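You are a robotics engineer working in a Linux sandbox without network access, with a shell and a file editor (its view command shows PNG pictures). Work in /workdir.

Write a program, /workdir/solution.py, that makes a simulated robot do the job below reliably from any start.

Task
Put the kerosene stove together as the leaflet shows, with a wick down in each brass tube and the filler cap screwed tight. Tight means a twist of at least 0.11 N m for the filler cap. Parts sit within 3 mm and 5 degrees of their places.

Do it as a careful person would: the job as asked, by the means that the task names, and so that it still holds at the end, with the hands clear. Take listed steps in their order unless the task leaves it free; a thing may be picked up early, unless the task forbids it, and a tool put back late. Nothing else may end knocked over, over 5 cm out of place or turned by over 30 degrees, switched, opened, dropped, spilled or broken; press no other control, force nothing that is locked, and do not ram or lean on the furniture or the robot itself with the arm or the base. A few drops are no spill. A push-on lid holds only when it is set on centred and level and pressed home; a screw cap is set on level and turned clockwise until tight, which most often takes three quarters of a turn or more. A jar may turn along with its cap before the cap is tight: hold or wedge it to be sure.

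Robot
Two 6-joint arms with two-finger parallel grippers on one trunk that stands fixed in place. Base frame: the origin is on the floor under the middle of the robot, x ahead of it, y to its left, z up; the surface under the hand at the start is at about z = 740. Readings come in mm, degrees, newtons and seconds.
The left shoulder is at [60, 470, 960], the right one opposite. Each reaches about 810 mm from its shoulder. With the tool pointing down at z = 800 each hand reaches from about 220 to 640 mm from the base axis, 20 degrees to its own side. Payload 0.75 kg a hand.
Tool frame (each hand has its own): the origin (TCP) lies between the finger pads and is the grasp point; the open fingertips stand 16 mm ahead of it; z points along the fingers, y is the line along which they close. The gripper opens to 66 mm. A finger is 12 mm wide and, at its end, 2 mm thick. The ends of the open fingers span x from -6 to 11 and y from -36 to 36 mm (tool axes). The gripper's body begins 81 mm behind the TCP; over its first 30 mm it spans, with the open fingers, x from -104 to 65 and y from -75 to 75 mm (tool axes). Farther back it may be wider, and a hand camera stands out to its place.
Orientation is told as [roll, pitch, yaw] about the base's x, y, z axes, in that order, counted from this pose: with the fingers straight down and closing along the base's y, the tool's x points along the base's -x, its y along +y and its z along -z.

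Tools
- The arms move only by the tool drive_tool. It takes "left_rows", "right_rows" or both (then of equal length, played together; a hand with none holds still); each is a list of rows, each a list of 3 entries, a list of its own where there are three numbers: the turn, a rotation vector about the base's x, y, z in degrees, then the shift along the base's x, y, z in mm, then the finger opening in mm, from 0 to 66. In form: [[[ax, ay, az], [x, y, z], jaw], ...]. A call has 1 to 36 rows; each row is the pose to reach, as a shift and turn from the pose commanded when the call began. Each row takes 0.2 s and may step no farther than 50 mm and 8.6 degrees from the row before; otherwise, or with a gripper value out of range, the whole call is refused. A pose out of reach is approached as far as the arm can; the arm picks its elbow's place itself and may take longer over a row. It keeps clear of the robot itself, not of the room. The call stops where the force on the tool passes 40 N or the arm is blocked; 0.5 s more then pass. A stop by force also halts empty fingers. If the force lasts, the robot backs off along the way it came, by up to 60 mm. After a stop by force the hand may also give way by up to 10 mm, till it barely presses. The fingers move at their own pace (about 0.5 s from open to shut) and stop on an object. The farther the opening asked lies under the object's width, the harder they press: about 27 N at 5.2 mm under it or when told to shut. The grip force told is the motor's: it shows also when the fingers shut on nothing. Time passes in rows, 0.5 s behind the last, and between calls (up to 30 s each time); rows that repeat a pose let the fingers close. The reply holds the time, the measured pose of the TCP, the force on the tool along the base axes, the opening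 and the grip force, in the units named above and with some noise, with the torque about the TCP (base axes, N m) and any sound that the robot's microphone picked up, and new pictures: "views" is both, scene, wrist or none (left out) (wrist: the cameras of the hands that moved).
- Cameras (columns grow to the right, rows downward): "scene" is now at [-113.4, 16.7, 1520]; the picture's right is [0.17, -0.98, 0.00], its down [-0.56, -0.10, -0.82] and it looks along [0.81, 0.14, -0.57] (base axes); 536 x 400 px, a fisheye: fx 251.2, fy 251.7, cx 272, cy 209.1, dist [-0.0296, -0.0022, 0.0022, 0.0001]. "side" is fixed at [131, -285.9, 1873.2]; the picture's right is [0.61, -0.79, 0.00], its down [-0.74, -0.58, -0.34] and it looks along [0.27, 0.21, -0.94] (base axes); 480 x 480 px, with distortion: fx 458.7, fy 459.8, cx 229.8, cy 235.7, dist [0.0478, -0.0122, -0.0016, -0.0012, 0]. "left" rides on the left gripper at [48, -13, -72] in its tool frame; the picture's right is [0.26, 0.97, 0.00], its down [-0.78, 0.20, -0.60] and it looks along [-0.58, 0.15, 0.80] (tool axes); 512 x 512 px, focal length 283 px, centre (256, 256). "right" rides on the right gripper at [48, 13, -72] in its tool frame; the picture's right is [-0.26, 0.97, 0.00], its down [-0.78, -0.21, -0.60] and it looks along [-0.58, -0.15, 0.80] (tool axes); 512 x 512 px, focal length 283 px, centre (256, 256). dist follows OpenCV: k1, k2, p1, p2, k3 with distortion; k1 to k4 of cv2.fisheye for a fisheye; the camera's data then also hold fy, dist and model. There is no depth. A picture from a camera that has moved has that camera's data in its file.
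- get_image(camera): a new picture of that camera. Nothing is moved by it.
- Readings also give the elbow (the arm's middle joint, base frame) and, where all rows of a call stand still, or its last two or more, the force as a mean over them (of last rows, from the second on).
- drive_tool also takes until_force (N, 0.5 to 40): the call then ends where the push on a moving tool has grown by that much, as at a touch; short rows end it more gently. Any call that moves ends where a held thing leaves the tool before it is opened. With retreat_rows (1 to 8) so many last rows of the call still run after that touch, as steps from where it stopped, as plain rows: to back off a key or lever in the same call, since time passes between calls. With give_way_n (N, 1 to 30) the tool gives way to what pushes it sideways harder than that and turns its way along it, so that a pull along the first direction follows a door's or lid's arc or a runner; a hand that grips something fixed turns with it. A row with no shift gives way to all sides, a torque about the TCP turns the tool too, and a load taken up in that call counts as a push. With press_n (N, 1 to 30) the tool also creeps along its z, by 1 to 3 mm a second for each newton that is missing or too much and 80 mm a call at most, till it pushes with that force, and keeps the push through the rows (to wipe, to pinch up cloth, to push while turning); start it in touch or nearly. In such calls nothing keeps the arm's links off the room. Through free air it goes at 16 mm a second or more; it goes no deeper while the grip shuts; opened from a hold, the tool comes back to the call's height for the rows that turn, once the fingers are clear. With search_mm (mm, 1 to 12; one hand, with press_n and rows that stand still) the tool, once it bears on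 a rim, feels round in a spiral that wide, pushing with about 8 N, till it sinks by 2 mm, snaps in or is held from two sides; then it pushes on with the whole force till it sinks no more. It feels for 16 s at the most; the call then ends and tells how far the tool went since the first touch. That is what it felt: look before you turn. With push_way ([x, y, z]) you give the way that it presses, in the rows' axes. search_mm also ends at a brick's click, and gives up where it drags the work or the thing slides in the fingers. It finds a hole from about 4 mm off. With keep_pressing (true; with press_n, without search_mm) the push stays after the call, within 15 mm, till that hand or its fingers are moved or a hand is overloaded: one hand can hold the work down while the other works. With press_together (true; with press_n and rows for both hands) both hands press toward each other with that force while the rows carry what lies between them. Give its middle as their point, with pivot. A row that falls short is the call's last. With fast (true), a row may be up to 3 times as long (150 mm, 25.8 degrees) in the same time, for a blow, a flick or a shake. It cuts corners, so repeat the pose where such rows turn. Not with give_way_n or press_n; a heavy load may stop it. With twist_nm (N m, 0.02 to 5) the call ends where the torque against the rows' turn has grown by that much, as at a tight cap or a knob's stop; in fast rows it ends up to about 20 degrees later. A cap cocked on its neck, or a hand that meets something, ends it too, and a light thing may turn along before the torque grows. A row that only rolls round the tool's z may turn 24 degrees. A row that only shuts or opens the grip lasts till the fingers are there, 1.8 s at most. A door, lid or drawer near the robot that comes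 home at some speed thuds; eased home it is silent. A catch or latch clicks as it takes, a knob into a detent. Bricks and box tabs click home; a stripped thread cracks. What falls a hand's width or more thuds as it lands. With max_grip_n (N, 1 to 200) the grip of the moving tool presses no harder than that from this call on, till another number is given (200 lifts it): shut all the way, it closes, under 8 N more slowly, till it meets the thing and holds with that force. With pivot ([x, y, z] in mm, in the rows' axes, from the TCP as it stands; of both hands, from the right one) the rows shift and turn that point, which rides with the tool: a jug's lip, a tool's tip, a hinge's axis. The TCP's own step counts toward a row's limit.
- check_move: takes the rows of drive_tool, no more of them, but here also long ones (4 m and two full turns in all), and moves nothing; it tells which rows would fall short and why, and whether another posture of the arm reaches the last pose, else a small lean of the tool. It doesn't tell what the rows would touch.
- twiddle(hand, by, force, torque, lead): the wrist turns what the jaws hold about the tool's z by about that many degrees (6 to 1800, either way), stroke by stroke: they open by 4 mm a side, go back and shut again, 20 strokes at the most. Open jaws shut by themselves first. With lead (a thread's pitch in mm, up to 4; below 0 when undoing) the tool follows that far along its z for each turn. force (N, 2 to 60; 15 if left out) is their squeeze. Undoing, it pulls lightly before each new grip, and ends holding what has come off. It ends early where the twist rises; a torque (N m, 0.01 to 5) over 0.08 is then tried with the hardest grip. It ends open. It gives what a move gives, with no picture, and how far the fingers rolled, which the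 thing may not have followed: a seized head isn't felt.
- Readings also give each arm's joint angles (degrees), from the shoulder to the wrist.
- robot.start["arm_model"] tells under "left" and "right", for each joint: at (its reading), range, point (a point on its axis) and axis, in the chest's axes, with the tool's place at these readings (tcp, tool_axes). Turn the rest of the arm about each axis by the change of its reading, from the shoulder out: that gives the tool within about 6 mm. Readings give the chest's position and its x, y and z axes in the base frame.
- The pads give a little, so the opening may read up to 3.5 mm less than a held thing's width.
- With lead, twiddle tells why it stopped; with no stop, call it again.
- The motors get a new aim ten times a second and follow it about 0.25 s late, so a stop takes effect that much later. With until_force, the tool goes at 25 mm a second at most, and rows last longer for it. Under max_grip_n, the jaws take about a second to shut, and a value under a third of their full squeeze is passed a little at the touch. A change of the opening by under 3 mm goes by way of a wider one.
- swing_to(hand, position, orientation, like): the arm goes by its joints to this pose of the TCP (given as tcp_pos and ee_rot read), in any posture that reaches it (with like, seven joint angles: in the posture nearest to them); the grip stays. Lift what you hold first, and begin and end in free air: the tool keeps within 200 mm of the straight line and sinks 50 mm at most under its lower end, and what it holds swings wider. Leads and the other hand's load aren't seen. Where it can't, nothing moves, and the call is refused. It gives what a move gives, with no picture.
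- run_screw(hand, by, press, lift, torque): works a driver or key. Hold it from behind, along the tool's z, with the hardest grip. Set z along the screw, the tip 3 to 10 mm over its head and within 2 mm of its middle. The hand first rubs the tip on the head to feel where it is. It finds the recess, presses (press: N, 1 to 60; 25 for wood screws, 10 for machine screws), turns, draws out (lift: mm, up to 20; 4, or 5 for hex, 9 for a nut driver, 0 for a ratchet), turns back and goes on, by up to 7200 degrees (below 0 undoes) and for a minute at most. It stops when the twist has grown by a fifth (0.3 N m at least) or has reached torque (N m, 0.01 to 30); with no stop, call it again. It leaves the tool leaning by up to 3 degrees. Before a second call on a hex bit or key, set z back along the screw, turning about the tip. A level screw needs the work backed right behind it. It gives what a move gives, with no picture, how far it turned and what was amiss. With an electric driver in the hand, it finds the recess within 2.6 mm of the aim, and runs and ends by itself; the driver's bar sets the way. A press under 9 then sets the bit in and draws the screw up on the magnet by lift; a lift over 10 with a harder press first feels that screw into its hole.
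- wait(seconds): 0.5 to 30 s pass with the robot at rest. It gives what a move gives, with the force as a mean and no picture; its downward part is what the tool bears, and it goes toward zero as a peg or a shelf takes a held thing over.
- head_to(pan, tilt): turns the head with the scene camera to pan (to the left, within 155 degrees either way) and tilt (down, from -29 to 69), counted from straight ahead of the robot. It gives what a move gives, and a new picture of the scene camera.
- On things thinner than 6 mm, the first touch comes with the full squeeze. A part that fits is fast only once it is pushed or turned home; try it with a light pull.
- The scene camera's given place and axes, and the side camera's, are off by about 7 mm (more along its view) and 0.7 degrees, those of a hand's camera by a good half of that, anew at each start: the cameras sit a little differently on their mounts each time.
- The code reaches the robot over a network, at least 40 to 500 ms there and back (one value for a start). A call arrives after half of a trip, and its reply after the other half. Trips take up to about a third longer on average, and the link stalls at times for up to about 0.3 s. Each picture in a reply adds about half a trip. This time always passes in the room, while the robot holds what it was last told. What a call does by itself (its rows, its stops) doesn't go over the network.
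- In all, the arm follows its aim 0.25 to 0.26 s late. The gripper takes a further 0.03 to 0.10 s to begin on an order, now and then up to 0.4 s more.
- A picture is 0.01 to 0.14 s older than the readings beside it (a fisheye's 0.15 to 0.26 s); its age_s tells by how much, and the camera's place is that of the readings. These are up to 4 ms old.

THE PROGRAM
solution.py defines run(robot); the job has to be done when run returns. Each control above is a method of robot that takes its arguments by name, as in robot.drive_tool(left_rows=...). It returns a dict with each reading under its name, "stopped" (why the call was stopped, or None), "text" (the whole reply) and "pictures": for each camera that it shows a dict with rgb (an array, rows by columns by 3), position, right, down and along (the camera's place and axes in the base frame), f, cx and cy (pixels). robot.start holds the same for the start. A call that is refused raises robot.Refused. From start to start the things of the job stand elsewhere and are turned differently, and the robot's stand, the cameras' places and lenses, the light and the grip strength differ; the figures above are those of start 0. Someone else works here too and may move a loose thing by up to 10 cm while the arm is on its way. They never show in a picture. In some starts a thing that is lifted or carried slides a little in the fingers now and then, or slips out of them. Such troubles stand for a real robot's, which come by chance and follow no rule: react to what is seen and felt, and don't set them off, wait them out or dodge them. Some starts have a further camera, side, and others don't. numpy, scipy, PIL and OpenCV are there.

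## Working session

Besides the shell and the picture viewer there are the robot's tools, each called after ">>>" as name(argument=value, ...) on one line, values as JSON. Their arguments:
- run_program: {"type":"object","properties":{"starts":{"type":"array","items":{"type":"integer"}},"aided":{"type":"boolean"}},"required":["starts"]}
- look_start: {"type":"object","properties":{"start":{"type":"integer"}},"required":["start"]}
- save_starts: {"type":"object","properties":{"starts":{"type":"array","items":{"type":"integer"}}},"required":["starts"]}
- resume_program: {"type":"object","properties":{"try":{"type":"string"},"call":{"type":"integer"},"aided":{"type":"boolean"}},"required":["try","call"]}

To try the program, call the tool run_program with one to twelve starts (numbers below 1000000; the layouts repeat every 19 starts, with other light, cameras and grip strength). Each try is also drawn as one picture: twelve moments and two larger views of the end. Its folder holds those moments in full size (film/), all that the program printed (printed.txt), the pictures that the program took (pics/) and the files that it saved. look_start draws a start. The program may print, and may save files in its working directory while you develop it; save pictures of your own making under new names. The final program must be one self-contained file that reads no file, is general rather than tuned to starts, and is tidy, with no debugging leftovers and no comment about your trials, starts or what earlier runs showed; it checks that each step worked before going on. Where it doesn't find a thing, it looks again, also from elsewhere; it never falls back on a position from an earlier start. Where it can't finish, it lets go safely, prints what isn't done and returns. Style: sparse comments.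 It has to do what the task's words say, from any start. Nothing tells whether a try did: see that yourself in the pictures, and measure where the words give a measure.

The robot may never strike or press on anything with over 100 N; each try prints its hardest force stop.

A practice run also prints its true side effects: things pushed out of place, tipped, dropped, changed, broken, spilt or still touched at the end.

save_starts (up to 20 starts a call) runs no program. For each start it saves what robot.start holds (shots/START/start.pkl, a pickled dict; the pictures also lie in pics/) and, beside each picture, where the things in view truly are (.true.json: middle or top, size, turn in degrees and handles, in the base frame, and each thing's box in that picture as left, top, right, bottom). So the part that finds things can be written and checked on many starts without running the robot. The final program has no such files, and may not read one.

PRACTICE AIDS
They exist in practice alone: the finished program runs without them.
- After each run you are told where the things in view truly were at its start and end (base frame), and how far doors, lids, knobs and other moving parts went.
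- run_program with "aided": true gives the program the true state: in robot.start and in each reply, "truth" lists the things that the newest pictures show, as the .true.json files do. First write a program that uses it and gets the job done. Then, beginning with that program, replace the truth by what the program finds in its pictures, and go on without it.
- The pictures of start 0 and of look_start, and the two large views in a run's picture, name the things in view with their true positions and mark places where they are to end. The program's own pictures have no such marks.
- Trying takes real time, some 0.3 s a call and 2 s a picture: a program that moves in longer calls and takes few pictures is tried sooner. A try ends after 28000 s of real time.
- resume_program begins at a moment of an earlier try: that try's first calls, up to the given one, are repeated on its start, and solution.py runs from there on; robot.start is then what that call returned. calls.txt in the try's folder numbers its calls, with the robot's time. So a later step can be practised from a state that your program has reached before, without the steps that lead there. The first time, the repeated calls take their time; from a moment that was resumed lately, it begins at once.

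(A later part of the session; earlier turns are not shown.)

```bash
cd /workdir; cat src/d_hand.py src/e_filter.py src/f_arm.py
```

```text
# ---------------------------------------------------------------- the hand

def camera_mount(side):
    right = unit(np.array([-0.2556 * side, 0.9668, 0]))
    along = np.array([-0.5773, -0.1526 * side, 0.8021])
    along = unit(along - right * (along @ right))
    return pose(np.c_[right, np.cross(along, right), along], (48.4, 12.7 * side, -72.45))


def finger_shape(opening):
    rows = []
    for way in (1, -1):
        for start, end, count in (((16.4, 16.1, -19), (9.95, 3.3, 12), 18), ((8.5, 0, 13.7), (1.3, -0.2, 13.4), 8),
                                  ((-0.2, -0.1, 12), (-17, 4.55, -35), 18)):
            ends = [(x, way * (opening / 2 + y), z) for x, y, z in (start, end)]
            rows.append(line(*ends[::way], count, DARK))
    return Shape(rows)


# Cross sections of a finger: z, lowest and highest x, thickness.
FINGER = np.array([(15, 0, 10, 2.5), (-28, -15, 18.5, 20), (-50, -23, 25, 42), (-80, -23, 25, 42)])


def finger_corners(section, opening, way):
    z, low, high, thick = section
    return [(x, way * (opening / 2 + y), z) for x in (low, high) for y in (0, thick)]


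def cover_fingers(picture, tool_in_camera, opening):
    for way, k in itertools.product((1, -1), range(3)):
        corners = finger_corners(FINGER[k], opening, way) + finger_corners(FINGER[k + 1], opening, way)
        points = apply(tool_in_camera, corners)
        points[:, 2] = np.maximum(points[:, 2], 6)
        hull = cv2.convexHull(np.round(picture.project(points)).astype(np.int32))
        cv2.fillConvexPoly(picture.free, hull, 0)
        cv2.polylines(picture.free, [hull], True, 0, 7)


def hand_balls(side, opening):
    """Balls (x, y, z, r) that cover fingers, rail, body, camera housing and camera."""
    balls = []
    for way, z in itertools.product((1, -1), (15, 8, 0, -10, -20, -30, -42, -55, -68)):
        section = [np.interp(-z, -FINGER[:, 0], column) for column in FINGER.T]
        section[3] = min(section[3], 28)
        balls += [(*corner, 0.5) for corner in finger_corners(section, opening, way)]
        balls.append(((section[1] + section[2]) / 2, way * (opening / 2 + section[3]), z, 0.5))
    balls += [(x, y, z, 4) for x in (-17, 0, 17) for y in np.linspace(-71, 71, 11) for z in (-82, -106)]
    balls += [(x, y, z, 6) for x in range(-98, -20, 18) for y in (-17, 17) for z in (-90, -125)]
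    balls += [(0, 0, z, 38) for z in (-125, -155, -185, -210)]
    balls += [(56, 15 * side, -82, 15), (40, 10 * side, -100, 16)]
    return np.array(balls, float)


def gap(balls, solids):
    """Least distance between balls and upright cylinders."""
    x, y, r, low, high, hollow = np.asarray(solids, float).T
    out = np.hypot(balls[:, :1] - x, balls[:, 1:2] - y) - r
    out = np.where(hollow > 0, np.abs(out), out)
    up = np.maximum(low - balls[:, 2:3], balls[:, 2:3] - high)
    distance = np.hypot(np.maximum(out, 0), np.maximum(up, 0)) + np.minimum(np.maximum(out, up), 0)
    return float((distance - balls[:, 3:]).min())


# ---------------------------------------------------------------- what is known

TABLE = 740.0


class Filter:
    """Kalman filter whose users each claim a slice of the state."""

    def __init__(self):
        self.x, self.cov = np.zeros(0), np.zeros((0, 0))

    def claim(self, sigmas):
        part = slice(len(self.x), len(self.x) + len(sigmas))
        self.x, self.cov = np.pad(self.x, (0, len(sigmas))), np.pad(self.cov, (0, len(sigmas)))
        self.fade(part, 0, sigmas)
        return part

    def fade(self, part, kept, sigmas):
        self.x[part] *= kept
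        self.cov[part] *= kept
        self.cov[:, part] *= kept
        self.loosen(part, np.multiply(sigmas, math.sqrt(1 - kept ** 2)))

    def loosen(self, part, sigmas):
        self.cov[part, part] += np.diag(np.square(sigmas))

    def linearize(self, predict, parts, x):
        frame = predict(x)
        back, slope = inv(frame), np.zeros((6, len(x)))
        for i in itertools.chain(*(range(part.start, part.stop) for part in parts)):
            nudged = x.copy()
            nudged[i] += 1e-3
            step = back @ predict(nudged)
            slope[:, i] = np.r_[np.degrees([step[2, 1], step[0, 2], step[1, 0]]), step[:3, 3]] / 1e-3
        return frame, slope

    def expect(self, predict, parts):
        frame, slope = self.linearize(predict, parts, self.x)
        return frame, slope @ self.cov @ slope.T

    def update(self, predict, parts, fit):
        soften = inv(np.eye(6) + fit.information @ np.diag([0.1, 0.1, 0.1, 0.15, 0.15, 0.15]) ** 2)
        information, pull, x = soften @ fit.information, soften @ fit.pull, self.x
        for _ in range(3):
            frame, slope = self.linearize(predict, parts, x)
            gain = self.cov @ slope.T @ inv(np.eye(6) + information @ slope @ self.cov @ slope.T)
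            x = self.x + gain @ (pull - information @ (to_vector(inv(fit.frame) @ frame) + slope @ (self.x - x)))
        cov = self.cov - gain @ information @ slope @ self.cov
        self.x, self.cov = x, (cov + cov.T) / 2


# ---------------------------------------------------------------- an arm

class Arm:
    """Moves in true poses: it allows for the calibration error, the sag and the joints' friction."""
    WANDER = (0.25, 0.25, 0.25, 0.8, 0.8, 0.8)

    def __init__(self, robot, name, belief):
        self.robot, self.name, self.belief = robot, name, belief
        self.side = 1 if name == "right" else -1
        signs = np.array([self.side, 1, 1, self.side, 1, self.side])
        angles = np.delete(robot.start[name + "_joint angles"], 2) * signs
        self.shoulder = np.round((robot.start[name + "_tcp_pos"] - chain(np.zeros(3), angles)[0][:3, 3]) / 5) * 5
        self.errors = belief.claim([2] * 6 + [0, 0.15, 0.2, 1, 1, 0] + [0.3, 0.3, 0.3, 2, 2, 2])
        self.mount = belief.claim([0.35, 0.35, 0.35, 2.5, 2.5, 4.2])
        self.wander = belief.claim(self.WANDER)
        self.parts = [self.errors, self.mount, self.wander]
        self.q, self.jaw, self.held, self.force = angles, 66.0, None, np.zeros(3)
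        self.band = np.r_[np.zeros(6), 0.3, 0.85, 0.5, 0.15, 0.2, 0.2]
        self.band_cov = np.diag([0.5] * 6 + [0.1, 0.15, 0.1, 0.05, 0.05, 0.05]) ** 2
        self.read(robot.start)
        self.aim = self.command(self.q, 0)

    def read(self, reply):
        rot = Rotation.from_euler("xyz", reply[self.name + "_ee_rot"], degrees=True).as_matrix() @ DOWN
        self.read_pose(pose(rot, reply[self.name + "_tcp_pos"]))
        self.opening, self.grip = reply[self.name + "_opening"], reply[self.name + "_grip_force"]
        self.force, self.torque = np.array(reply[self.name + "_force"]), np.array(reply[self.name + "_torque"])

    def read_pose(self, tool):
        q = solve(self.shoulder, tool)
        self.belief.fade(self.wander, math.exp(-norm((q - self.q) * (1, 1, 1, 0.5, 0.5, 0.5)) / 50), self.WANDER)
        self.q = q

    def tool(self, q=None, x=None):
        q, x = self.q if q is None else q, self.belief.x if x is None else x
        offsets, bending, base = x[self.errors].reshape(3, 6)
        reach = chain(np.zeros(3), q + offsets + bending * (gravity_load(q) - (0, 6.5, 3.8, 0, 0, 0)))[0]
        return shift(*self.shoulder) @ to_pose(base) @ reach @ to_pose(x[self.wander])

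    def camera(self, x=None):
        """The camera in the tool's frame."""
        return camera_mount(self.side) @ to_pose((self.belief.x if x is None else x)[self.mount])

    def joints(self, tool, rounds=3):
        """The readings at which the hand truly stands at this pose."""
        q = solve(self.shoulder, tool)
        for _ in range(rounds):
            q = solve(self.shoulder, chain(self.shoulder, q)[0] @ inv(self.tool(q)) @ tool)
        return q

    def command(self, q, way):
        sag = gravity_load(q) * (0, 0.13, 0.16, 0.3, 0.3, 0)
        return chain(self.shoulder, q - sag + self.band[:6] + way * self.band[6:])[0]

    def send(self, aims, **options):
        reply = None
        for first in range(0, len(aims), 36):
            batch = aims[first:first + 36]
            rows = [[Rotation.from_matrix(aim[:3, :3] @ self.aim[:3, :3].T).as_rotvec(degrees=True).tolist(),
                     (aim[:3, 3] - self.aim[:3, 3]).tolist(), float(self.jaw)] for aim in batch]
            reply = self.robot.drive_tool(**{self.name + "_rows": rows}, **options)
            self.read(reply)
            self.aim = batch[-1]
            if reply["stopped"]:
                self.aim = self.command(self.q, 0)
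                self.band_cov[:6, :6] += np.eye(6)
                return reply["stopped"]
        return None

    def follow(self, path, pace=30.0, touching=False, **options):
        """Runs through joint poses, pushing each joint past its friction and relaxing it at the end."""
        steps, last = [], self.q
        for q in path:
            move = to_vector(inv(chain(self.shoulder, last)[0]) @ chain(self.shoulder, q)[0])
            size = max(norm(move[3:]), 6 * norm(move[:3]), 6 * np.abs(q - last).max())
            steps += list(np.linspace(last, q, int(size / pace) + 2)[1:])
            last = q
        before = steps[-2] if len(steps) > 1 else self.q
        steps[-1:] = [before + 0.6 * (last - before), before + 0.9 * (last - before), last]
        aims, way, previous, start = [], np.zeros(6), self.q, self.q
        for q in steps:
            moving = np.abs(q - previous) > 0.025
            way, previous = np.where(moving, np.sign(q - previous), way), np.where(moving, q, previous)
            aims.append(self.command(q, way))
        aims += [aims[-1], self.command(last, 0.75 * way)]
        stopped = self.send(self.limit(aims), **options)
        if not stopped and not touching:
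            self.learn(way, last - self.q, norm(last - start))
        return stopped

    def limit(self, aims):
        """Splits steps that are too long for one row."""
        result, last = [], self.aim
        for aim in aims:
            move = to_vector(inv(last) @ aim)
            pieces = int(max(norm(move[:3]) / 8, norm(move[3:]) / 46)) + 1
            result += [last @ to_pose(move * i / pieces) for i in range(1, pieces)] + [aim]
            last = aim
        return result

    def learn(self, way, short, travel):
        """Updates the middle and the width of each joint's dead band from what a move fell short by."""
        self.band_cov += np.diag([0.015 ** 2 + (0.004 * travel) ** 2] * 6 + [0.002 ** 2 + (0.0002 * travel) ** 2] * 6)
        tool, places, axes = chain(self.shoulder, self.q)
        to_joints = inv(np.c_[axes, np.radians(np.cross(axes, tool[:3, 3] - places))].T)
        noise = to_joints @ np.diag([0.25] * 3 + [0.6] * 3) ** 2 @ to_joints.T
        moved = way != 0
        sense = np.c_[np.eye(6), np.diag(way)][moved]
        gain = self.band_cov @ sense.T @ inv(sense @ self.band_cov @ sense.T + noise[moved][:, moved])
        self.band += gain @ np.clip(short[moved], -2, 2)
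        self.band_cov -= gain @ sense @ self.band_cov
        self.band[6:] = np.clip(self.band[6:], 0.05, 1.4)

    def straight(self, goal, start=None):
        start = self.tool() if start is None else start
        rotation = Rotation.from_matrix(goal[:3, :3] @ start[:3, :3].T).as_rotvec()
        move = goal[:3, 3] - start[:3, 3]
        pieces = int(max(norm(move) / 20, np.degrees(norm(rotation)) / 6)) + 1
        return [self.joints(pose(Rotation.from_rotvec(rotation * t).as_matrix() @ start[:3, :3],
                                 start[:3, 3] + move * t)) for t in np.arange(1, pieces + 1) / pieces]

    def settle(self, goal, within=0.6, tries=5):
        """Corrects until the readings put the hand at the goal; height and turn matter less."""
        for _ in range(tries):
            tool = self.tool()
            miss, turned = goal[:3, 3] - tool[:3, 3], norm(to_vector(inv(goal) @ tool)[:3])
            if norm(miss[:2]) < within and abs(miss[2]) < 2.5 * within and turned < 0.5 + within:
                return True
            self.follow(self.straight(goal), 10)
        return False

    def set_jaw(self, opening, **options):
        self.jaw = opening
        self.send([self.aim] * 3, **options)

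    def strain(self, tool):
        """Zero for an easy pose, over one for a pose out of reach."""
        q = self.joints(tool, 1)
        span = norm(chain(np.zeros(3), q)[1][-1])
        return max(0, 1 + (span - REACH) / 40, 1 - min((q - LOW).min(), (HIGH - q).min()) / 15)
```

```bash
cd /workdir; cat src/g_world.py src/h_motion.py
```

```text
# ---------------------------------------------------------------- things and how they are seen

class Thing:
    """A rigid thing whose pose is kept relative to its carrier: the table, a hand, the block or the tank."""

    def __init__(self, name, shape, belief, period=0):
        self.name, self.shape, self.belief, self.period = name, shape, belief, period
        self.state = belief.claim([0] * 6)
        self.carrier, self.offset, self.known = None, np.eye(4), False

    @property
    def parts(self):
        return [self.state] + (self.carrier.parts if self.carrier else [])

    @property
    def place(self):
        return self.pose()[:3, 3]

    def local(self, x=None):
        return self.offset @ to_pose((self.belief.x if x is None else x)[self.state])

    def pose(self, x=None):
        if self.carrier is None:
            return self.local(x)
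        return (self.carrier.tool(x=x) if isinstance(self.carrier, Arm) else self.carrier.pose(x)) @ self.local(x)

    def put(self, carrier, offset, sigmas):
        self.carrier, self.offset, self.known = carrier, offset, True
        self.belief.fade(self.state, 0, sigmas)

    def stand(self, frame, doubt, turned=5):
        self.put(None, shift(frame[0, 3], frame[1, 3], TABLE) @ spin(bearing(frame[:3, 0])),
                 (0.02, 0.02, turned if self.period else 0.02, doubt, doubt, 0.1))

    def doubt(self, sigmas):
        self.offset = self.local()
        self.belief.x[self.state] = 0
        self.belief.loosen(self.state, np.multiply(sigmas, (1, 1, self.period > 0, 1, 1, 1)))


class View:
    """A picture together with the uncertain pose of the camera that took it."""

    def __init__(self, data, arm=None, error=None):
        self.picture, self.arm, self.error = Picture(data), arm, error
        if arm:
            arm.read_pose(self.picture.camera @ inv(camera_mount(arm.side)))
            cover_fingers(self.picture, inv(arm.camera()), arm.opening)

    def camera(self, x):
        return self.arm.tool(x=x) @ self.arm.camera(x) if self.arm else self.picture.camera @ to_pose(x[self.error])

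    def model(self, thing):
        """The thing's pose in the camera's frame as a function of the state, and the states that matter."""
        if self.arm and thing.carrier is self.arm:
            return lambda x: inv(self.arm.camera(x)) @ thing.local(x), [self.arm.mount, thing.state]
        own = self.arm.parts if self.arm else [self.error]
        return lambda x: inv(self.camera(x)) @ thing.pose(x), own + thing.parts


class World:
    def __init__(self, robot):
        self.robot, self.belief = robot, Filter()
        self.arms = [Arm(robot, name, self.belief) for name in ("right", "left")]
        self.head_error = self.belief.claim([0.5, 0.5, 0.5, 4, 4, 7])
        self.tank = Thing("tank", tank_shape(), self.belief, 360)
        self.block = Thing("wick block", block_shape(), self.belief, 180)
        self.cap = Thing("filler cap", cap_shape(), self.belief)
        self.narrow = Thing("narrow sleeve", narrow_shape(), self.belief)
        self.wide = Thing("wide sleeve", wide_shape(), self.belief)
        self.shield = Thing("heat shield", shield_shape(), self.belief)
        self.support = Thing("pan support", support_shape(), self.belief, 120)
        self.wicks = [Thing("wick", wick_shape(), self.belief) for _ in HOLES]
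        for wick, hole in zip(self.wicks, HOLES):
            wick.put(self.block, shift(hole[0], hole[1], 6), (0.3, 0.3, 0, 0.2, 0.2, 0.1))
        self.things = [self.tank, self.shield, self.block, self.support, self.wide, self.narrow, self.cap] + self.wicks

    def present(self):
        return [thing for thing in self.things if thing.known and getattr(thing.carrier, "known", True)]

    def guess(self, view, thing):
        """Where a thing, with all that it carries, is expected in a picture."""
        back, shape, screens = view.camera(self.belief.x), thing.shape, []
        for other in self.present():
            if other is not thing and other.carrier is not thing:
                screens.append((inv(other.pose()) @ back, other.shape.solids))
        for other in self.things:
            if other.known and other.carrier is thing:
                shape = shape.carrying(other.local(), other.shape)
        frame, spread = self.belief.expect(*view.model(thing))
        return Fit(view.picture, shape, frame, spread, thing.carrier is None, screens)

    def match(self, view, thing, least=0.4):
        """Looks for a thing near where it is expected and learns from it; None if it is out of sight."""
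        guess = self.guess(view, thing)
        if len(guess.visible()) < 12:
            return None
        fit = best_fit(guess)
        if fit.score < least or fit.surprise() > 30:
            return False
        self.belief.update(*view.model(thing), fit)
        return True

    def view(self, arm):
        return View(self.robot.get_image(camera=arm.name)["pictures"][arm.name], arm)

    def calibrate_mount(self, views):
        """Finds how the camera sits on the hand from the open fingers, which stay sharp in a mean picture."""
        arm, picture = views[0].arm, copy.copy(views[0].picture)
        picture.log, picture.slopes = np.mean([view.picture.log for view in views], 0), {}
        picture.free = np.pad(np.ones(np.subtract(picture.free.shape, 8), np.uint8), 4)
        model = (lambda x: inv(arm.camera(x)), [arm.mount])
        fit = best_fit(Fit(picture, finger_shape(arm.opening), *self.belief.expect(*model), True), reach=3.6)
        if fit.score > 0.45:
            self.belief.update(*model, fit)
        return fit.score > 0.45


# ---------------------------------------------------------------- moving among the things

class Trouble(Exception):
    """A step did not work."""


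def load_balls(frame, shape):
    points = [(x, y, 0) + polar(r, angle, z) for x, y, r, low, high, _ in shape.body
              for z in (low, high) for angle in range(0, 360, 20 if r > 20 else 90)]
    return np.pad(apply(frame, points), ((0, 0), (0, 1)))


def raised(frame, height):
    return shift(z=max(height - frame[2, 3], 0)) @ frame


class Motion(World):
    def __init__(self, robot):
        super().__init__(robot)
        self.bounds = [solid((400, 0), 2000, 0, TABLE - 6)]

    def obstacles(self, *ignored):
        solids = list(self.bounds)
        for thing in self.present():
            if thing not in ignored and not isinstance(thing.carrier, Arm):
                solids += move_solids(thing.pose(), thing.shape.body)
        return np.array(solids)

    @staticmethod
    def clearance(tool, balls, solids):
        return gap(np.c_[apply(tool, balls[:, :3]), balls[:, 3]], solids)

    def route(self, arm, goal):
        """The lowest way to a pose that is clear: up, across by the joints, and down."""
        balls, solids, start = hand_balls(arm.side, arm.opening), self.obstacles(), arm.tool()
        if arm.held:
            balls = np.vstack([balls, load_balls(arm.held.local(), arm.held.shape)])

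        def room(path):
            return min(self.clearance(arm.tool(q), balls, solids) for q in path)

        ends, options = min(room([arm.q, arm.joints(goal)]), 8), []
        for height in np.arange(max(start[2, 3], goal[2, 3]), 1200, 20):
            up, down = arm.straight(raised(start, height)), arm.straight(goal, raised(goal, height))
            over = arm.joints(raised(goal, height))
            across = list(np.linspace(up[-1], over, int(np.abs(over - up[-1]).max() / 3) + 2))
            options.append((min(room(across) - 20, room(up + down) - ends + 2), up + [over] + down))
            if options[-1][0] >= 0:
                break
        spare, path = max(options, key=lambda option: option[0])
        if spare < -12:
            raise Trouble("no clear way for the %s arm" % arm.name)
        return path

    def travel(self, arm, goal):
        stopped = arm.follow(self.route(arm, goal))
        if stopped:
            raise Trouble("the %s arm was stopped on its way: %s" % (arm.name, stopped))

    def park(self, arm):
        if arm.tool()[1, 3] * arm.side > -500 or arm.tool()[2, 3] < 1050:
            self.travel(arm, pointing((330, -arm.side * 520, 1080), 0, 10))

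    def vantage(self, arm, target, distance, swing=0.0):
        """A pose in reach from which the hand's camera sees a place from about that far."""
        solids, balls = self.obstacles(), hand_balls(arm.side, 66)
        for farther, tilt in itertools.product(range(0, 400, 25), (0, 12, 24, 36)):
            tool = pointing((0, 0, 0), bearing(target - arm.shoulder) + swing, tilt)
            sight = tool @ camera_mount(arm.side)
            tool[:3, 3] = target - apply(sight, unit(np.array([0, -0.25, 1])) * (distance + farther))
            if arm.strain(tool) < 0.8 and self.clearance(tool, balls, solids) > 35:
                return tool
        return None
```

```bash
cd /workdir; cat dev/trace.py dev/p2.py dev/p3.py dev/p4.py dev/mk.py dev/lib.py dev/lay.py dev/vv.py
```

```text
import pickle, time
np.set_printoptions(precision=1,suppress=True,linewidth=170)
NAMES={'stove tank':'tank','wick block':'block','filler cap':'cap','narrow pierced sleeve':'narrow','wide pierced sleeve':'wide','heat shield':'shield','pan support':'support'}
class Spy:
    def __init__(s,r): s.r=r; s.start=r.start; s.Refused=r.Refused; s.n=0; s.truth=r.start.get('truth'); s.last=r.start
    def __getattr__(s,k):
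        def f(**a):
            s.n+=1; o=getattr(s.r,k)(**a); s.last=o
            if o.get('truth') and o.get('pictures'): s.truth=o['truth']
            if k!='get_image':
                if o.get('stopped'): LOG('  stopped:',o['stopped'])
                for l in o['text'].split('\n'):
                    if any(w in l.lower() for w in('sound','reach','short','click','thud','crack','heard')): LOG('  text:',l[:200])
            return o
        return f
_log=open('log.txt','w'); SPY=[None]
def LOG(*a): print('[%d]'%SPY[0].n,*a,file=_log,flush=True)
def truepose(t):
    k=NAMES[t['name']]; c=np.array(t['centre'],float); T=shift(c[0],c[1],740)
    if k=='tank': return T@spin(t['yaw']-90)
    if k=='support': return T@spin(t['yaw']-90)@shift(12.5,0,0)
    return T@spin(t['yaw'])
def TRUTH(name): return [(t['centre'],t['yaw'],t['tilt'],t['foot_top_z']) for t in SPY[0].truth or [] if name in t['name']]
_bf=best_fit; LAST=[None]
def best_fit(g,reach=2.7): LAST[0]=_bf(g,reach); return LAST[0]
_view=World.view
def view(self,arm):
    v=_view(self,arm); v.n=SPY[0].n; v.im=None; return v
World.view=view
_match=World.match
def match(self,v,thing,*a,**k):
    before=thing.pose(); r=_match(self,v,thing,*a,**k)
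    if r is None: LOG('  see',thing.name,'out of sight'); return r
    f=LAST[0]; LOG('  see %s %s %.2f/%.0f n%d'%(thing.name,'ok' if r else 'NO',f.score,f.surprise(),f.count),to_vector(inv(f.prior)@f.frame))
    if getattr(v,'im',None) is None: v.im=(255*(np.clip(np.exp(v.picture.log)-10,0,255)[:,:,::-1]/255)**.75).astype(np.uint8); v.im=cv2.resize(v.im,None,fx=1.5,fy=1.5,interpolation=cv2.INTER_CUBIC)
    rows=f.visible()
    if len(rows):
        for u in f.picture.trace(f.frame,rows)[0]: cv2.circle(v.im,tuple(int(x) for x in((u+.5)*1.5-.5)*16),12,(0,255,0) if r else(0,0,255),-1,cv2.LINE_AA,4)
    cv2.putText(v.im,str(SPY[0].n),(5,20),0,.7,(0,255,255),2); cv2.imwrite('v%04d.jpg'%SPY[0].n,v.im,[1,85])
    return r
World.match=match
def aided_start(W):
    robot=W.robot
    for t in robot.start['truth']:
        if t['name'] in NAMES: getattr(W,NAMES[t['name']]).stand(truepose(t),6,3)
    for a in W.arms:
        p=a.tool()[:3,3]; a.follow([a.joints(pointing((p[0],p[1],1060),0,10))]); W.park(a)
    o=robot.head_to(pan=0,tilt=48)
    for t in o['truth']:
        if t['name'] in NAMES: getattr(W,NAMES[t['name']]).stand(truepose(t),6,3)
    W.bounds.append(solid(W.tank.place+(500,0,0),300,0,1010))
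def calibrate(W,a):
    vs=[]
    for d,sw in((330,0),(280,35),(280,-35),(240,0)):
        W.travel(a,W.vantage(a,W.tank.place+(0,0,90),d,sw)); v=W.view(a); vs.append(v)
        if len(vs)==3: LOG('mount',W.calibrate_mount(vs),W.belief.x[a.mount])
        for t in W.things[:7]:
            if t.known and len(W.guess(v,t).visible())>40: W.match(v,t,.5)
PAD=np.array([3.5,0,7.])
def grasp(point,yaw,tilt): return pointing(point,yaw,tilt)@shift(*-PAD)
def ST(a,goal=None):
    return 'op %.1f grip %.0f F%s T%s'%(a.opening,a.grip,a.force,(100*a.torque).round())+(' miss %s'%(a.tool()[:3,3]-goal[:3,3]) if goal is not None else '')
def pick(W,a,th,G,opening,also=()):
    a.jaw=opening
    goal=lambda: th.pose()@G
    seen=th.carrier or th
    W.travel(a,goal()@shift(z=-70)); v=W.view(a); W.match(v,seen,.3)
    W.travel(a,shift(z=25)@goal()); v=W.view(a); W.match(v,seen,.3)
    a.settle(shift(z=20)@goal())
    a.follow(a.straight(goal()),10); LOG('down',ST(a,goal())); a.settle(goal(),.8,2); LOG('down',ST(a,goal()))
    v=W.view(a); W.match(v,seen,.3); LOG('seen',ST(a,goal()))
    a.set_jaw(0); LOG('shut',ST(a,goal()))
    off=inv(a.tool())@th.pose(); off[1,3]=inv(G)[1,3]
    th.put(a,off,(2,2,2*(th.period>0),1,1,1)); a.held=th
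    a.follow(a.straight(shift(z=45)@a.tool()),15); LOG('lifted',ST(a))
    v=W.view(a); W.match(v,th,.3); LOG('in hand',to_vector(G@th.local()),'lean',lean(th.pose()),TRUTH(th.name)[:1],th.place)
def hover(W,a,th,seat,h):
    goal=lambda h: shift(z=h)@W.tank.pose()@seat@inv(th.local())
    for k,hh in enumerate(h):
        if k==0: W.travel(a,goal(hh))
        else: a.settle(goal(hh))
        v=W.view(a); W.match(v,W.tank); th.doubt((.5,.5,.5,.2,.2,.2)); W.match(v,th,.3); LOG('hover',hh,ST(a,goal(hh)),'in hand',to_vector(th.local()))
    a.settle(goal(h[-1]),.5); LOG('settled',ST(a,goal(h[-1])))
    return goal

def best_turn(W,a,frame,G,opening,rise,solids,turns=range(0,360,10)):
    balls=hand_balls(a.side,opening); best=(9,0,0)
    for ang in turns:
        tool=frame@spin(ang)@G
        if norm(apply(tool,(0,0,-HAND))-a.shoulder)>REACH+15: continue
        st=max(a.strain(tool),a.strain(shift(z=rise)@tool))
        if st>1: continue
        room=min(W.clearance(shift(z=h)@tool,balls,solids) for h in(0,rise/3,rise))
        if room<2: continue
        c=st**2+max(0,1-room/12)**2+.001*abs(wrap(bearing(-tool[:3,0])-bearing(tool[:3,3]-a.shoulder)))
        best=min(best,(c,ang,room))
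    return best
def respin(W,th,ang):
    th.offset=th.local()@spin(ang); W.belief.x[th.state]=0
def cap_test(W):
    a=min(W.arms,key=lambda a:norm(apply(W.tank.pose(),NECK)-a.shoulder)); calibrate(W,a)
    cap=W.cap; cap.offset=shift(*cap.place)@spin(bearing(cap.place-a.shoulder)); W.belief.x[cap.state]=0
    G=grasp((0,0,11),0,10)
    pick(W,a,cap,G,48)
    seat=shift(*NECK)@shift(z=65)@spin(180+25)
    goal=hover(W,a,cap,seat,(45,14))
    for h in(4,-2):
        a.follow(a.straight(goal(h)),5,True); LOG('press',h,ST(a,goal(0)))
    for k in range(24):
        base=W.tank.pose()@seat@shift(z=-min(2,k*.25))
        st=a.follow([a.joints(shift(z=-1.5)@base@spin(-t)@G) for t in range(5,61,5)],40,True,twist_nm=.15)
        LOG('stroke',k,st,ST(a,base@spin(-60)@G),'turn %.0f'%bearing((inv(base)@a.tool()@inv(G))[:3,0]))
        a.set_jaw(40)
        a.follow([a.joints(base@spin(-t)@G) for t in range(40,-1,-10)],40); a.settle(base@G,.8,2)
        if k%3==0 or st:
            v=W.view(a); W.match(v,W.tank); LOG(TRUTH('filler'),TRUTH('tank'))
        if st and k>3: break
        a.set_jaw(0)
    a.set_jaw(42); a.held=None; cap.put(W.tank,seat@shift(z=-2),(0,0,0,0,0,0)); a.follow(a.straight(shift(z=60)@a.tool())); W.match(W.view(a),W.tank); W.park(a)
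def wick_test(W,a,cases):
    calibrate(W,a); free=list(TUBES)
    for w,(tilt,depth) in zip(sorted(W.wicks,key=lambda w:norm(w.place-a.shoulder)),cases):
        G=grasp((0,0,48),0,tilt)
        c,ang,room=best_turn(W,a,w.pose(),G,24,50,W.obstacles(w))
        opts=[(best_turn(W,a,W.tank.pose()@shift(*t)@shift(z=103.8-depth),G,20,35,W.obstacles()),i) for i,t in enumerate(free)]
        (c2,ang2,room2),i=min(opts); LOG('WICK',tilt,depth,c,ang,room,c2,ang2,room2,[round(o[0][0],1) for o in opts])
        if c>5 or c2>5: continue
        respin(W,w,ang); pick(W,a,w,G,24)
        seat=shift(*free.pop(i))@shift(z=103.8)@spin(ang2)
        goal=hover(W,a,w,seat,(25,6))
        for h in(-3,-depth):
            a.follow(a.straight(goal(h)),5,True); LOG('in',h,ST(a,goal(0)))
        v=W.view(a); w.doubt((2,2,0,1,1,1)); W.match(v,w,.3); LOG(to_vector(inv(W.tank.pose()@seat)@w.pose()))
        a.set_jaw(20); a.held=None; a.follow(a.straight(shift(z=45)@a.tool())); w.known=False
        v=W.view(a); W.match(v,W.tank); LOG([t for t in TRUTH('stove wick') if norm(np.subtract(t[0],W.tank.place)[:2])<130])
    W.park(a)
def run(robot):
    robot=SPY[0]=Spy(robot); W=Motion(robot); aided_start(W); R,L=W.arms
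    y=W.tank.place[1]
    if abs(y+37)<5 or abs(y+77)<5: cap_test(W)
    elif y<-100: wick_test(W,R,[(20,20),(25,14),(30,8),(35,12),(40,8),(45,8)])
    else: wick_test(W,L,[(15,25),(20,14),(25,8),(30,12),(35,8),(45,8)])
PAD=np.array([3.5,0,7.])
def grasp(point,yaw,tilt): return pointing(point,yaw,tilt)@shift(*-PAD)
def ST(a,goal=None):
    return 'op %.1f grip %.0f F%s T%s'%(a.opening,a.grip,a.force,(100*a.torque).round())+(' miss %s'%(a.tool()[:3,3]-goal[:3,3]) if goal is not None else '')
def pick(W,a,th,G,opening,also=()):
    a.jaw=opening
    goal=lambda: th.pose()@G
    seen=th.carrier or th
    W.travel(a,goal()@shift(z=-70)); v=W.view(a); assert W.match(v,seen,.3)
    W.travel(a,shift(z=25)@goal()); v=W.view(a); W.match(v,seen,.3)
    a.settle(shift(z=20)@goal())
    a.follow(a.straight(goal()),10); LOG('down',ST(a,goal())); a.settle(goal(),.8,2); LOG('down',ST(a,goal()))
    v=W.view(a); W.match(v,seen,.3); LOG('seen',ST(a,goal()))
    a.set_jaw(0); LOG('shut',ST(a,goal()))
    off=inv(a.tool())@th.pose(); 
    th.put(a,inv(G)@to_pose(to_vector(G@off)),(3,3,2*(th.period>0),2,2,3)); a.held=th
    assert not a.follow(a.straight(shift(z=45)@a.tool()),15); LOG('lifted',ST(a))
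    v=W.view(a); W.match(v,th,.3); LOG('in hand',to_vector(G@th.local()),'lean',lean(th.pose()),TRUTH(th.name.split()[0])[:1],th.place)
def hover(W,a,th,seat,h):
    goal=lambda h: shift(z=h)@W.tank.pose()@seat@inv(th.local())
    for k,hh in enumerate(h):
        if k==0: W.travel(a,goal(hh+25)); a.settle(goal(hh))
        else: a.settle(goal(hh))
        v=W.view(a); assert W.match(v,W.tank); th.doubt((.5,.5,.5,.2,.2,.2)); W.match(v,th,.3); LOG('hover',hh,ST(a,goal(hh)),'in hand',to_vector(th.local()))
    a.settle(goal(h[-1]),.5); LOG('settled',ST(a,goal(h[-1])))
    return goal

def best_turn(W,a,frame,G,opening,rise,solids,turns=range(0,360,10)):
    balls=hand_balls(a.side,opening); best=(9,0,0)
    for ang in turns:
        tool=frame@spin(ang)@G
        if norm(apply(tool,(0,0,-HAND))-a.shoulder)>REACH+15: continue
        st=max(a.strain(tool),a.strain(shift(z=rise)@tool))
        if st>1: continue
        room=min(W.clearance(shift(z=h)@tool,balls,solids) for h in(0,rise/3,rise))
        if room<2: continue
        c=st**2+max(0,1-room/12)**2+.001*abs(wrap(bearing(-tool[:3,0])-bearing(tool[:3,3]-a.shoulder)))
        best=min(best,(c,ang,room))
    return best
def respin(W,th,ang):
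    th.offset=th.local()@spin(ang); W.belief.x[th.state]=0

def transfer(W,th,grasps,z,rise,op,op2,depth,turns=range(0,360,10)):
    opts=[]
    for a in W.arms:
        for name,G in grasps:
            c1=best_turn(W,a,th.pose(),G,op,45,W.obstacles(th),turns)
            if c1[0]>5: continue
            c2=best_turn(W,a,W.tank.pose()@shift(z=z),G,op2,rise+10,W.obstacles(th),turns)
            opts.append((c1[0]+c2[0]+name[1]/60,a.name,name,c1,c2,a,G))
    if not opts: LOG('no pick',th.name); return
    o=min(opts,key=lambda o:o[0]); LOG('PLAN',th.name,o[:5]); _,_,_,c1,c2,a,G=o
    if o[0]>5: return
    for b in W.arms:
        if b is not a: W.park(b)
    if not hasattr(a,'cal'): calibrate(W,a); a.cal=1
    respin(W,th,c1[1]); pick(W,a,th,G,op)
    seat=shift(z=z)@spin(c2[1])
    goal=hover(W,a,th,seat,(rise,depth+8))
    for h in(depth-3,-2):
        a.follow(a.straight(goal(h)),5,True); LOG('in',h,ST(a,goal(0)))
    v=W.view(a); th.doubt((2,2,1,1,1,1)); W.match(v,th,.3); LOG('rel',to_vector(inv(W.tank.pose()@seat)@th.pose()),TRUTH(th.name.split()[0]))
    a.set_jaw(op2); a.held=None; a.follow(a.straight(shift(z=35)@a.tool()),15); th.put(W.tank,seat,(2,2,th.period>0,1,1,3)); a.jaw=66
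    W.travel(a,W.vantage(a,W.tank.place+(0,0,150),200))
    v=W.view(a); W.match(v,W.tank); W.match(v,th); LOG('SEATED',to_vector(inv(seat)@th.local()),TRUTH(th.name.split()[0]),TRUTH('tank'))
def run(robot):
    robot=SPY[0]=Spy(robot); W=Motion(robot); aided_start(W); R,L=W.arms
    y=W.tank.place[1]
    low=lambda t: .7+6.5*math.cos(math.radians(t))+6.1*math.sin(math.radians(t))
    g=[((s,t,f),spin(f-90*s)@grasp((0,s*60,low(t)+2),0,t)@shift(x=-t/12)) for t in((0,) if y<-70 else (12,) if y<-30 else (25,)) for s in(1,-1) for f in(30,90)]; op=52,46
    transfer(W,W.support,g,190,35,*op,12,(0,120,240))
    for a in W.arms: W.park(a)
def run(robot):
    robot=SPY[0]=Spy(robot); bel=Filter(); a=Arm(robot,'right',bel); a.jaw=0
    a.set_jaw(0); T0=a.tool(); c=apply(T0,(3.5,0,7))
    for tw in(.15,.2,.25,.3,.36,.45,.6,.8):
        a.set_jaw(40); a.follow(a.straight(T0),10); a.set_jaw(0); t0=a.torque.copy(); y0=bearing(a.tool()[:3,1])
        st=a.follow([a.joints(shift(*c)@spin(-t)@shift(*-c)@T0) for t in range(2,31,2)],40,True,twist_nm=tw)
        t1=a.torque.copy(); y1=bearing(a.tool()[:3,1]); robot.wait(seconds=.5); a.read(robot.last); robot.get_image(camera='right')
        LOG(tw,str(st)[:50],'turn %.1f'%wrap(y1-y0),(100*t0).round(),(100*t1).round(),(100*a.torque).round(),a.grip,TRUTH('filler'),TRUTH('tank'))
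# python3 dev/mk.py [extra files...]: solution.py = src/* + extras (dev wrappers)
import sys,glob
s=''.join(open(f).read() for f in sorted(glob.glob('/workdir/src/[a-z]_*.py')))
for f in sys.argv[1:]: s+='\n\n'+open(f).read()
open('/workdir/solution.py','w').write(s.rstrip()+'\n')
import sys,os,glob,json,pickle,time
os.environ.setdefault('OMP_NUM_THREADS','1'); os.environ.setdefault('OPENBLAS_NUM_THREADS','1')
for _f in sorted(glob.glob('/workdir/src/[a-z]_*.py')): exec(compile(open(_f).read(),_f,'exec'))
np.set_printoptions(precision=2,suppress=True,linewidth=170)
def loadraw(path):
    d=json.load(open(path[:-4]+'.json')); d['rgb']=cv2.imread(path)[:,:,::-1].copy(); return d
def canvas(pic,s=2,g=.75):
    im=np.clip(np.exp(pic.log)-10,0,255)[:,:,::-1]
    return cv2.resize((255*(im/255)**g).astype(np.uint8),None,fx=s,fy=s,interpolation=cv2.INTER_CUBIC)
def drawfit(im,f,s=2,col=(0,0,255),r=14):
    rows=f.visible()
    if not len(rows): return im
    u,n=f.picture.trace(f.frame,rows)
    for a,b,k in zip(u,n,rows[:,10]):
        p=tuple(int(x) for x in ((a+.5)*s-.5)*16); cv2.circle(im,p,r,col,-1,cv2.LINE_AA,4)
    return im
def grid(ims,cols,out='/workdir/tmp/m.png'):
    H=max(i.shape[0] for i in ims);W=max(i.shape[1] for i in ims)
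    ims=[cv2.copyMakeBorder(i,0,H-i.shape[0],0,W-i.shape[1],0) for i in ims]
    while len(ims)%cols: ims.append(np.zeros_like(ims[0]))
    cv2.imwrite(out,np.vstack([np.hstack(ims[r:r+cols]) for r in range(0,len(ims),cols)]))
NAMES={'stove tank':'tank','wick block':'block','filler cap':'cap','narrow pierced sleeve':'narrow','wide pierced sleeve':'wide','heat shield':'shield','pan support':'support'}
def truepose(t):
    k=NAMES[t['name']]; c=np.array(t['centre'],float); T=shift(c[0],c[1],740)
    if k=='tank': return T@spin(t['yaw']-90)
    if k=='support': return T@spin(t['yaw']-90)@shift(12.5*SUPS,0,0)
    return T@spin(t['yaw'])
SUPS=1
class FakeRobot:
    def __init__(s,n): s.start=pickle.load(open(f'/workdir/shots/{n%38}/start.pkl','rb'))
import json,glob,numpy as np
N={'stove tank':'tank','wick block':'block','filler cap':'cap','narrow pierced sleeve':'narrow','wide pierced sleeve':'wide','heat shield':'shield','pan support':'support'}
def truth(s):
    d={}
    for f in glob.glob(f'/workdir/shots/{s}/pics/*.true.json'):
        j=json.load(open(f)); j=j if isinstance(j,list) else j.get('things',j)
        for t in j: d[t['name']]=t
    return d
if __name__=='__main__':
  for s in [i+k for i in range(19) for k in(0,19)]:
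    d=truth(s); o=f'{s:2d} '
    for k,v in N.items():
        if k in d:
            c=d[k]['centre']; o+=f"{v[:3]}({c[0]:.0f},{c[1]:.0f}"+(f",{d[k]['yaw']:.0f}" if v in('tank','block') else '')+') '
    if 'stove tank' in d:
        c=d['stove tank']['centre']; o+=f"z{c[2]} dR {np.hypot(c[0]-60,c[1]+470):.0f} dL {np.hypot(c[0]-60,c[1]-470):.0f}"
    print(o)
  print(truth(0).keys())
# python3 dev/vv.py run cols n n n ...  (overlay pictures; 'r12' = raw picture of call 12)
import sys,cv2,numpy as np,glob
run=sys.argv[1]; cols=int(sys.argv[2]); ims=[]
for n in sys.argv[3:]:
    crop=None
    if ':' in n: n,c=n.split(':'); crop=[int(x) for x in c.split(',')]
    im=cv2.imread(f'/workdir/runs/{run}/v{int(n):04d}.jpg')
    if crop: x,y,w=crop; im=im[y:y+w,x:x+w]
    s=min(1500//cols,640); ims.append(cv2.resize(im,(s,s),interpolation=cv2.INTER_AREA if im.shape[0]>s else cv2.INTER_CUBIC))
while len(ims)%cols: ims.append(0*ims[0])
cv2.imwrite('/workdir/tmp/m.png',np.vstack([np.hstack(ims[r:r+cols]) for r in range(0,len(ims),cols)]))
```

```bash
cd /workdir; cat tmp/sw.py tmp/t7.py; python3 dev/lay.py; ls shots/0 shots/0/pics; nproc; free -g
```

```text
def sweep(self, view, thing, centre, extent, turns, keep=4, tile=130, step=2.0):
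    back, peaks = inv(view.camera(self.belief.x)), []
    guess = self.guess(view, thing)
    guess.spread, guess.signed = np.diag([0, 0, 0, tile / 2, tile / 2, 0]) ** 2, True
    ticks = [c + (np.arange(n) - (n - 1) / 2) * tile for c, n in zip(centre, np.ceil(np.divide(extent, tile)))]
    for x, y, angle in itertools.product(*ticks, turns):
        guess.frame = back @ shift(x, y, TABLE) @ spin(angle)
        peaks += guess.scan(step, 1.15, 1, points=80)
    fits = []
    for _, peak in sorted(peaks, key=lambda peak: -peak[0]):
        if len(fits) < 3*keep and all(norm(peak[:3, 3] - fit.prior[:3, 3]) > 20 or thing.period and lean2(inv(peak)@fit.prior)>5 for fit in fits):
            fits.append(Fit(view.picture, guess.shape, peak, np.diag([.1, .1, 8 * (thing.period > 0), 8, 8, 1]) ** 2, True, guess.screens).refine((3,2,2)))
    fits.sort(key=lambda fit:-fit.score)
    return [(fit.score, inv(back) @ fit.frame, fit) for fit in fits]
def lean2(T): return norm(to_vector(T)[:3])
exec(open('/workdir/dev/lib.py').read()); exec(open('/workdir/tmp/sw.py').read())
sys.path.insert(0,'/workdir/dev'); import lay
runs=sorted(glob.glob('/workdir/runs/011*'))+['/workdir/runs/008_start1']+['/workdir/runs/'+r for r in('013_start0','013_start8','013_start5','014_start14','014_start11')]
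ims=[]
for run in runs[int(sys.argv[1])::2]:
    n=int(run.split('start')[1]); p=[f for f in sorted(glob.glob(run+'/pics/*scene.png'))][1]
    W=World(FakeRobot(n)); v=View(loadraw(p),error=W.head_error); tr={NAMES[k]:truepose(t) for k,t in lay.truth(n).items() if k in NAMES}
    o='%2d '%n; t0=time.time(); im=canvas(v.picture,2)
    for k in('tank','shield','block','support','wide','narrow','cap'):
        th=getattr(W,k); c=sweep(W,v,th,(480,20),(520,1170),np.arange(0,min(th.period,180 if k=='block' else 120) or 1,20),step=2.5 if th.period else 1.5)
        d=[norm((T-tr[k])[:2,3]) for s,T,f in c]; good=[i for i,x in enumerate(d) if x<35]; bad=[c[i][0] for i,x in enumerate(d) if x>35]
        o+='%s %s %.2f/%.2f'%(k[:3],good[0] if good else '-',c[good[0]][0] if good else 0,bad[0] if bad else 0)+(' y%.0f'%wrap(bearing(c[good[0]][1][:3,0])-bearing(tr[k][:3,0]),min(th.period,180 if k=='block' else 120)) if th.period and good else '')+' | '
        drawfit(im,c[0][2],2,r=10)
        if good: th.stand(c[good[0]][1],5)
    print(o,round(time.time()-t0),flush=True); ims.append(im[250:560,180:900])
grid(ims,2,'/workdir/tmp/m%s.png'%sys.argv[1])
 0 tan(490,-139,-84) blo(303,130,-100) cap(338,27) nar(306,-282) wid(571,276) shi(520,105) sup(483,-401) z841.0 dR 543 dL 746
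19 tan(490,-139,-84) blo(303,130,-100) cap(338,27) nar(306,-282) wid(571,276) shi(520,105) sup(483,-401) z841.0 dR 543 dL 746
 1 tan(487,-101,-180) blo(348,144,-106) cap(342,40) nar(311,-153) wid(521,338) shi(510,125) sup(487,-346) z841.0 dR 564 dL 713
20 tan(487,-101,-180) blo(348,144,-106) cap(342,40) nar(311,-153) wid(521,338) shi(510,125) sup(487,-346) z841.0 dR 564 dL 713
 2 tan(498,-13,176) blo(327,239,-116) cap(302,366) nar(286,95) wid(378,500) shi(500,252) sup(446,-248) z841.0 dR 633 dL 652
21 tan(498,-13,176) blo(327,239,-116) cap(302,366) nar(286,95) wid(378,500) shi(500,252) sup(446,-248) z841.0 dR 633 dL 652
 3 tan(545,-99,-86) blo(359,102,-108) cap(368,235) nar(362,-192) wid(463,316) shi(583,144) sup(523,-413) z841.0 dR 611 dL 748
22 tan(545,-99,-86) blo(359,102,-108) cap(368,235) nar(362,-192) wid(463,316) shi(583,144) sup(523,-413) z841.0 dR 611 dL 748
 4 tan(524,-48,165) blo(369,180,-95) cap(323,-157) nar(361,-284) wid(554,428) shi(543,221) sup(534,-336) z841.0 dR 627 dL 695
23 tan(524,-48,165) blo(369,180,-95) cap(323,-157) nar(361,-284) wid(554,428) shi(543,221) sup(534,-336) z841.0 dR 627 dL 695
 5 tan(463,-77,-91) blo(324,186,-75) cap(303,83) nar(290,-87) wid(519,331) shi(553,129) sup(487,-348) z841.0 dR 563 dL 679
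24 tan(463,-77,-91) blo(324,186,-75) cap(303,83) nar(290,-86) wid(519,331) shi(553,129) sup(487,-348) z841.0 dR 563 dL 679
 6 tan(516,-168,-63) blo(395,60,-92) cap(405,186) nar(333,-386) wid(381,308) shi(539,111) sup(645,-459) z841.0 dR 547 dL 784
25 tan(516,-168,-63) blo(395,60,-92) cap(405,186) nar(333,-386) wid(381,308) shi(539,111) sup(645,-459) z841.0 dR 547 dL 784
 7 tan(542,-93,-84) blo(452,194,-117) cap(368,-210) nar(355,40) wid(635,262) shi(610,125) sup(540,-354) z841.0 dR 612 dL 741
26 tan(542,-93,-84) blo(452,194,-117) cap(368,-210) nar(355,40) wid(635,262) shi(610,125) sup(540,-354) z841.0 dR 612 dL 741
 8 tan(481,-24,-89) blo(337,191,-97) cap(272,-48) nar(286,-147) wid(532,337) shi(560,175) sup(485,-292) z841.0 dR 613 dL 649
27 tan(481,-24,-89) blo(337,191,-97) cap(272,-48) nar(286,-147) wid(532,337) shi(560,175) sup(485,-292) z841.0 dR 613 dL 649
 9 tan(501,-93,-178) blo(423,141,-92) cap(449,244) nar(317,1) wid(507,351) shi(576,160) sup(572,-382) z841.0 dR 580 dL 715
28 tan(501,-93,-178) blo(423,141,-92) cap(449,244) nar(317,1) wid(506,351) shi(576,161) sup(572,-382) z841.0 dR 580 dL 715
10 tan(525,-80,-90) blo(370,142,-89) cap(463,104) nar(323,-315) wid(404,299) shi(610,125) sup(488,-349) z841.0 dR 607 dL 720
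29 tan(525,-80,-90) blo(370,142,-89) cap(463,104) nar(323,-315) wid(404,299) shi(610,125) sup(488,-349) z841.0 dR 607 dL 720
11 tan(497,29,-83) blo(307,274,-109) cap(293,57) nar(301,-115) wid(365,474) shi(502,270) sup(398,-280) z841.0 dR 663 dL 621
30 tan(497,29,-83) blo(307,274,-109) cap(293,57) nar(301,-115) wid(365,474) shi(502,270) sup(398,-280) z841.0 dR 663 dL 621
12 tan(507,17,-87) blo(346,288,-89) cap(274,187) nar(330,-78) wid(522,455) shi(515,254) sup(431,-249) z841.0 dR 661 dL 636
31 tan(507,18,-87) blo(346,288,-89) cap(274,187) nar(330,-78) wid(522,456) shi(515,254) sup(431,-249) z841.0 dR 662 dL 636
13 tan(567,-18,-93) blo(455,228,-127) cap(369,-19) nar(370,-254) wid(469,380) shi(619,201) sup(610,-278) z841.0 dR 679 dL 704
32 tan(567,-18,-93) blo(455,228,-127) cap(369,-19) nar(370,-254) wid(469,380) shi(619,201) sup(610,-279) z841.0 dR 679 dL 704
14 tan(451,-37,-88) blo(337,174,-63) cap(284,67) nar(283,-12) wid(518,328) shi(499,187) sup(479,-300) z841.0 dR 583 dL 640
33 tan(451,-37,-88) blo(338,173,-63) cap(284,67) nar(283,-12) wid(518,328) shi(499,187) sup(479,-300) z841.0 dR 583 dL 640
15 tan(418,-77,-86) blo(325,139,-117) cap(305,-380) nar(404,-257) wid(448,253) shi(510,125) sup(502,-412) z841.0 dR 532 dL 654
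34 tan(418,-77,-86) blo(325,139,-117) cap(305,-380) nar(404,-257) wid(448,253) shi(510,125) sup(502,-412) z841.0 dR 532 dL 654
16 tan(478,-130,89) blo(301,73,-91) cap(451,33) nar(310,-130) wid(448,253) shi(658,183) sup(479,-390) z841.0 dR 539 dL 731
35 tan(478,-130,89) blo(301,73,-91) cap(451,33) nar(310,-130) wid(448,253) shi(658,183) sup(479,-390) z841.0 dR 539 dL 731
17 tan(497,-62,91) blo(330,162,-101) cap(298,-41) nar(303,-228) wid(545,384) shi(529,165) sup(479,-331) z841.0 dR 598 dL 688
36 tan(497,-62,91) blo(330,162,-101) cap(298,-41) nar(303,-228) wid(545,384) shi(529,165) sup(479,-331) z841.0 dR 598 dL 688
18 tan(576,-24,-89) blo(504,195,-94) cap(422,-128) nar(407,57) wid(547,348) shi(634,175) sup(534,-330) z841.0 dR 682 dL 714
37 tan(576,-24,-89) blo(504,195,-94) cap(422,-128) nar(407,57) wid(547,348) shi(634,175) sup(534,-330) z841.0 dR 682 dL 714
dict_keys(['stove tank', 'stove wick', 'narrow pierced sleeve', 'wide pierced sleeve', 'heat shield', 'pan support', 'filler cap', 'wick block', 'tube cap', 'steaming tube'])
shots/0:
pics
start.pkl

shots/0/pics:
000_left.json
000_left.png
000_left.true.json
000_right.json
000_right.png
000_right.true.json
000_scene.json
000_scene.png
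000_scene.true.json
000_side.json
000_side.png
000_side.true.json
2
               total        used        free      shared  buff/cache   available
Mem:               3           0           3           0           0           3
Swap:              0           0           0
```

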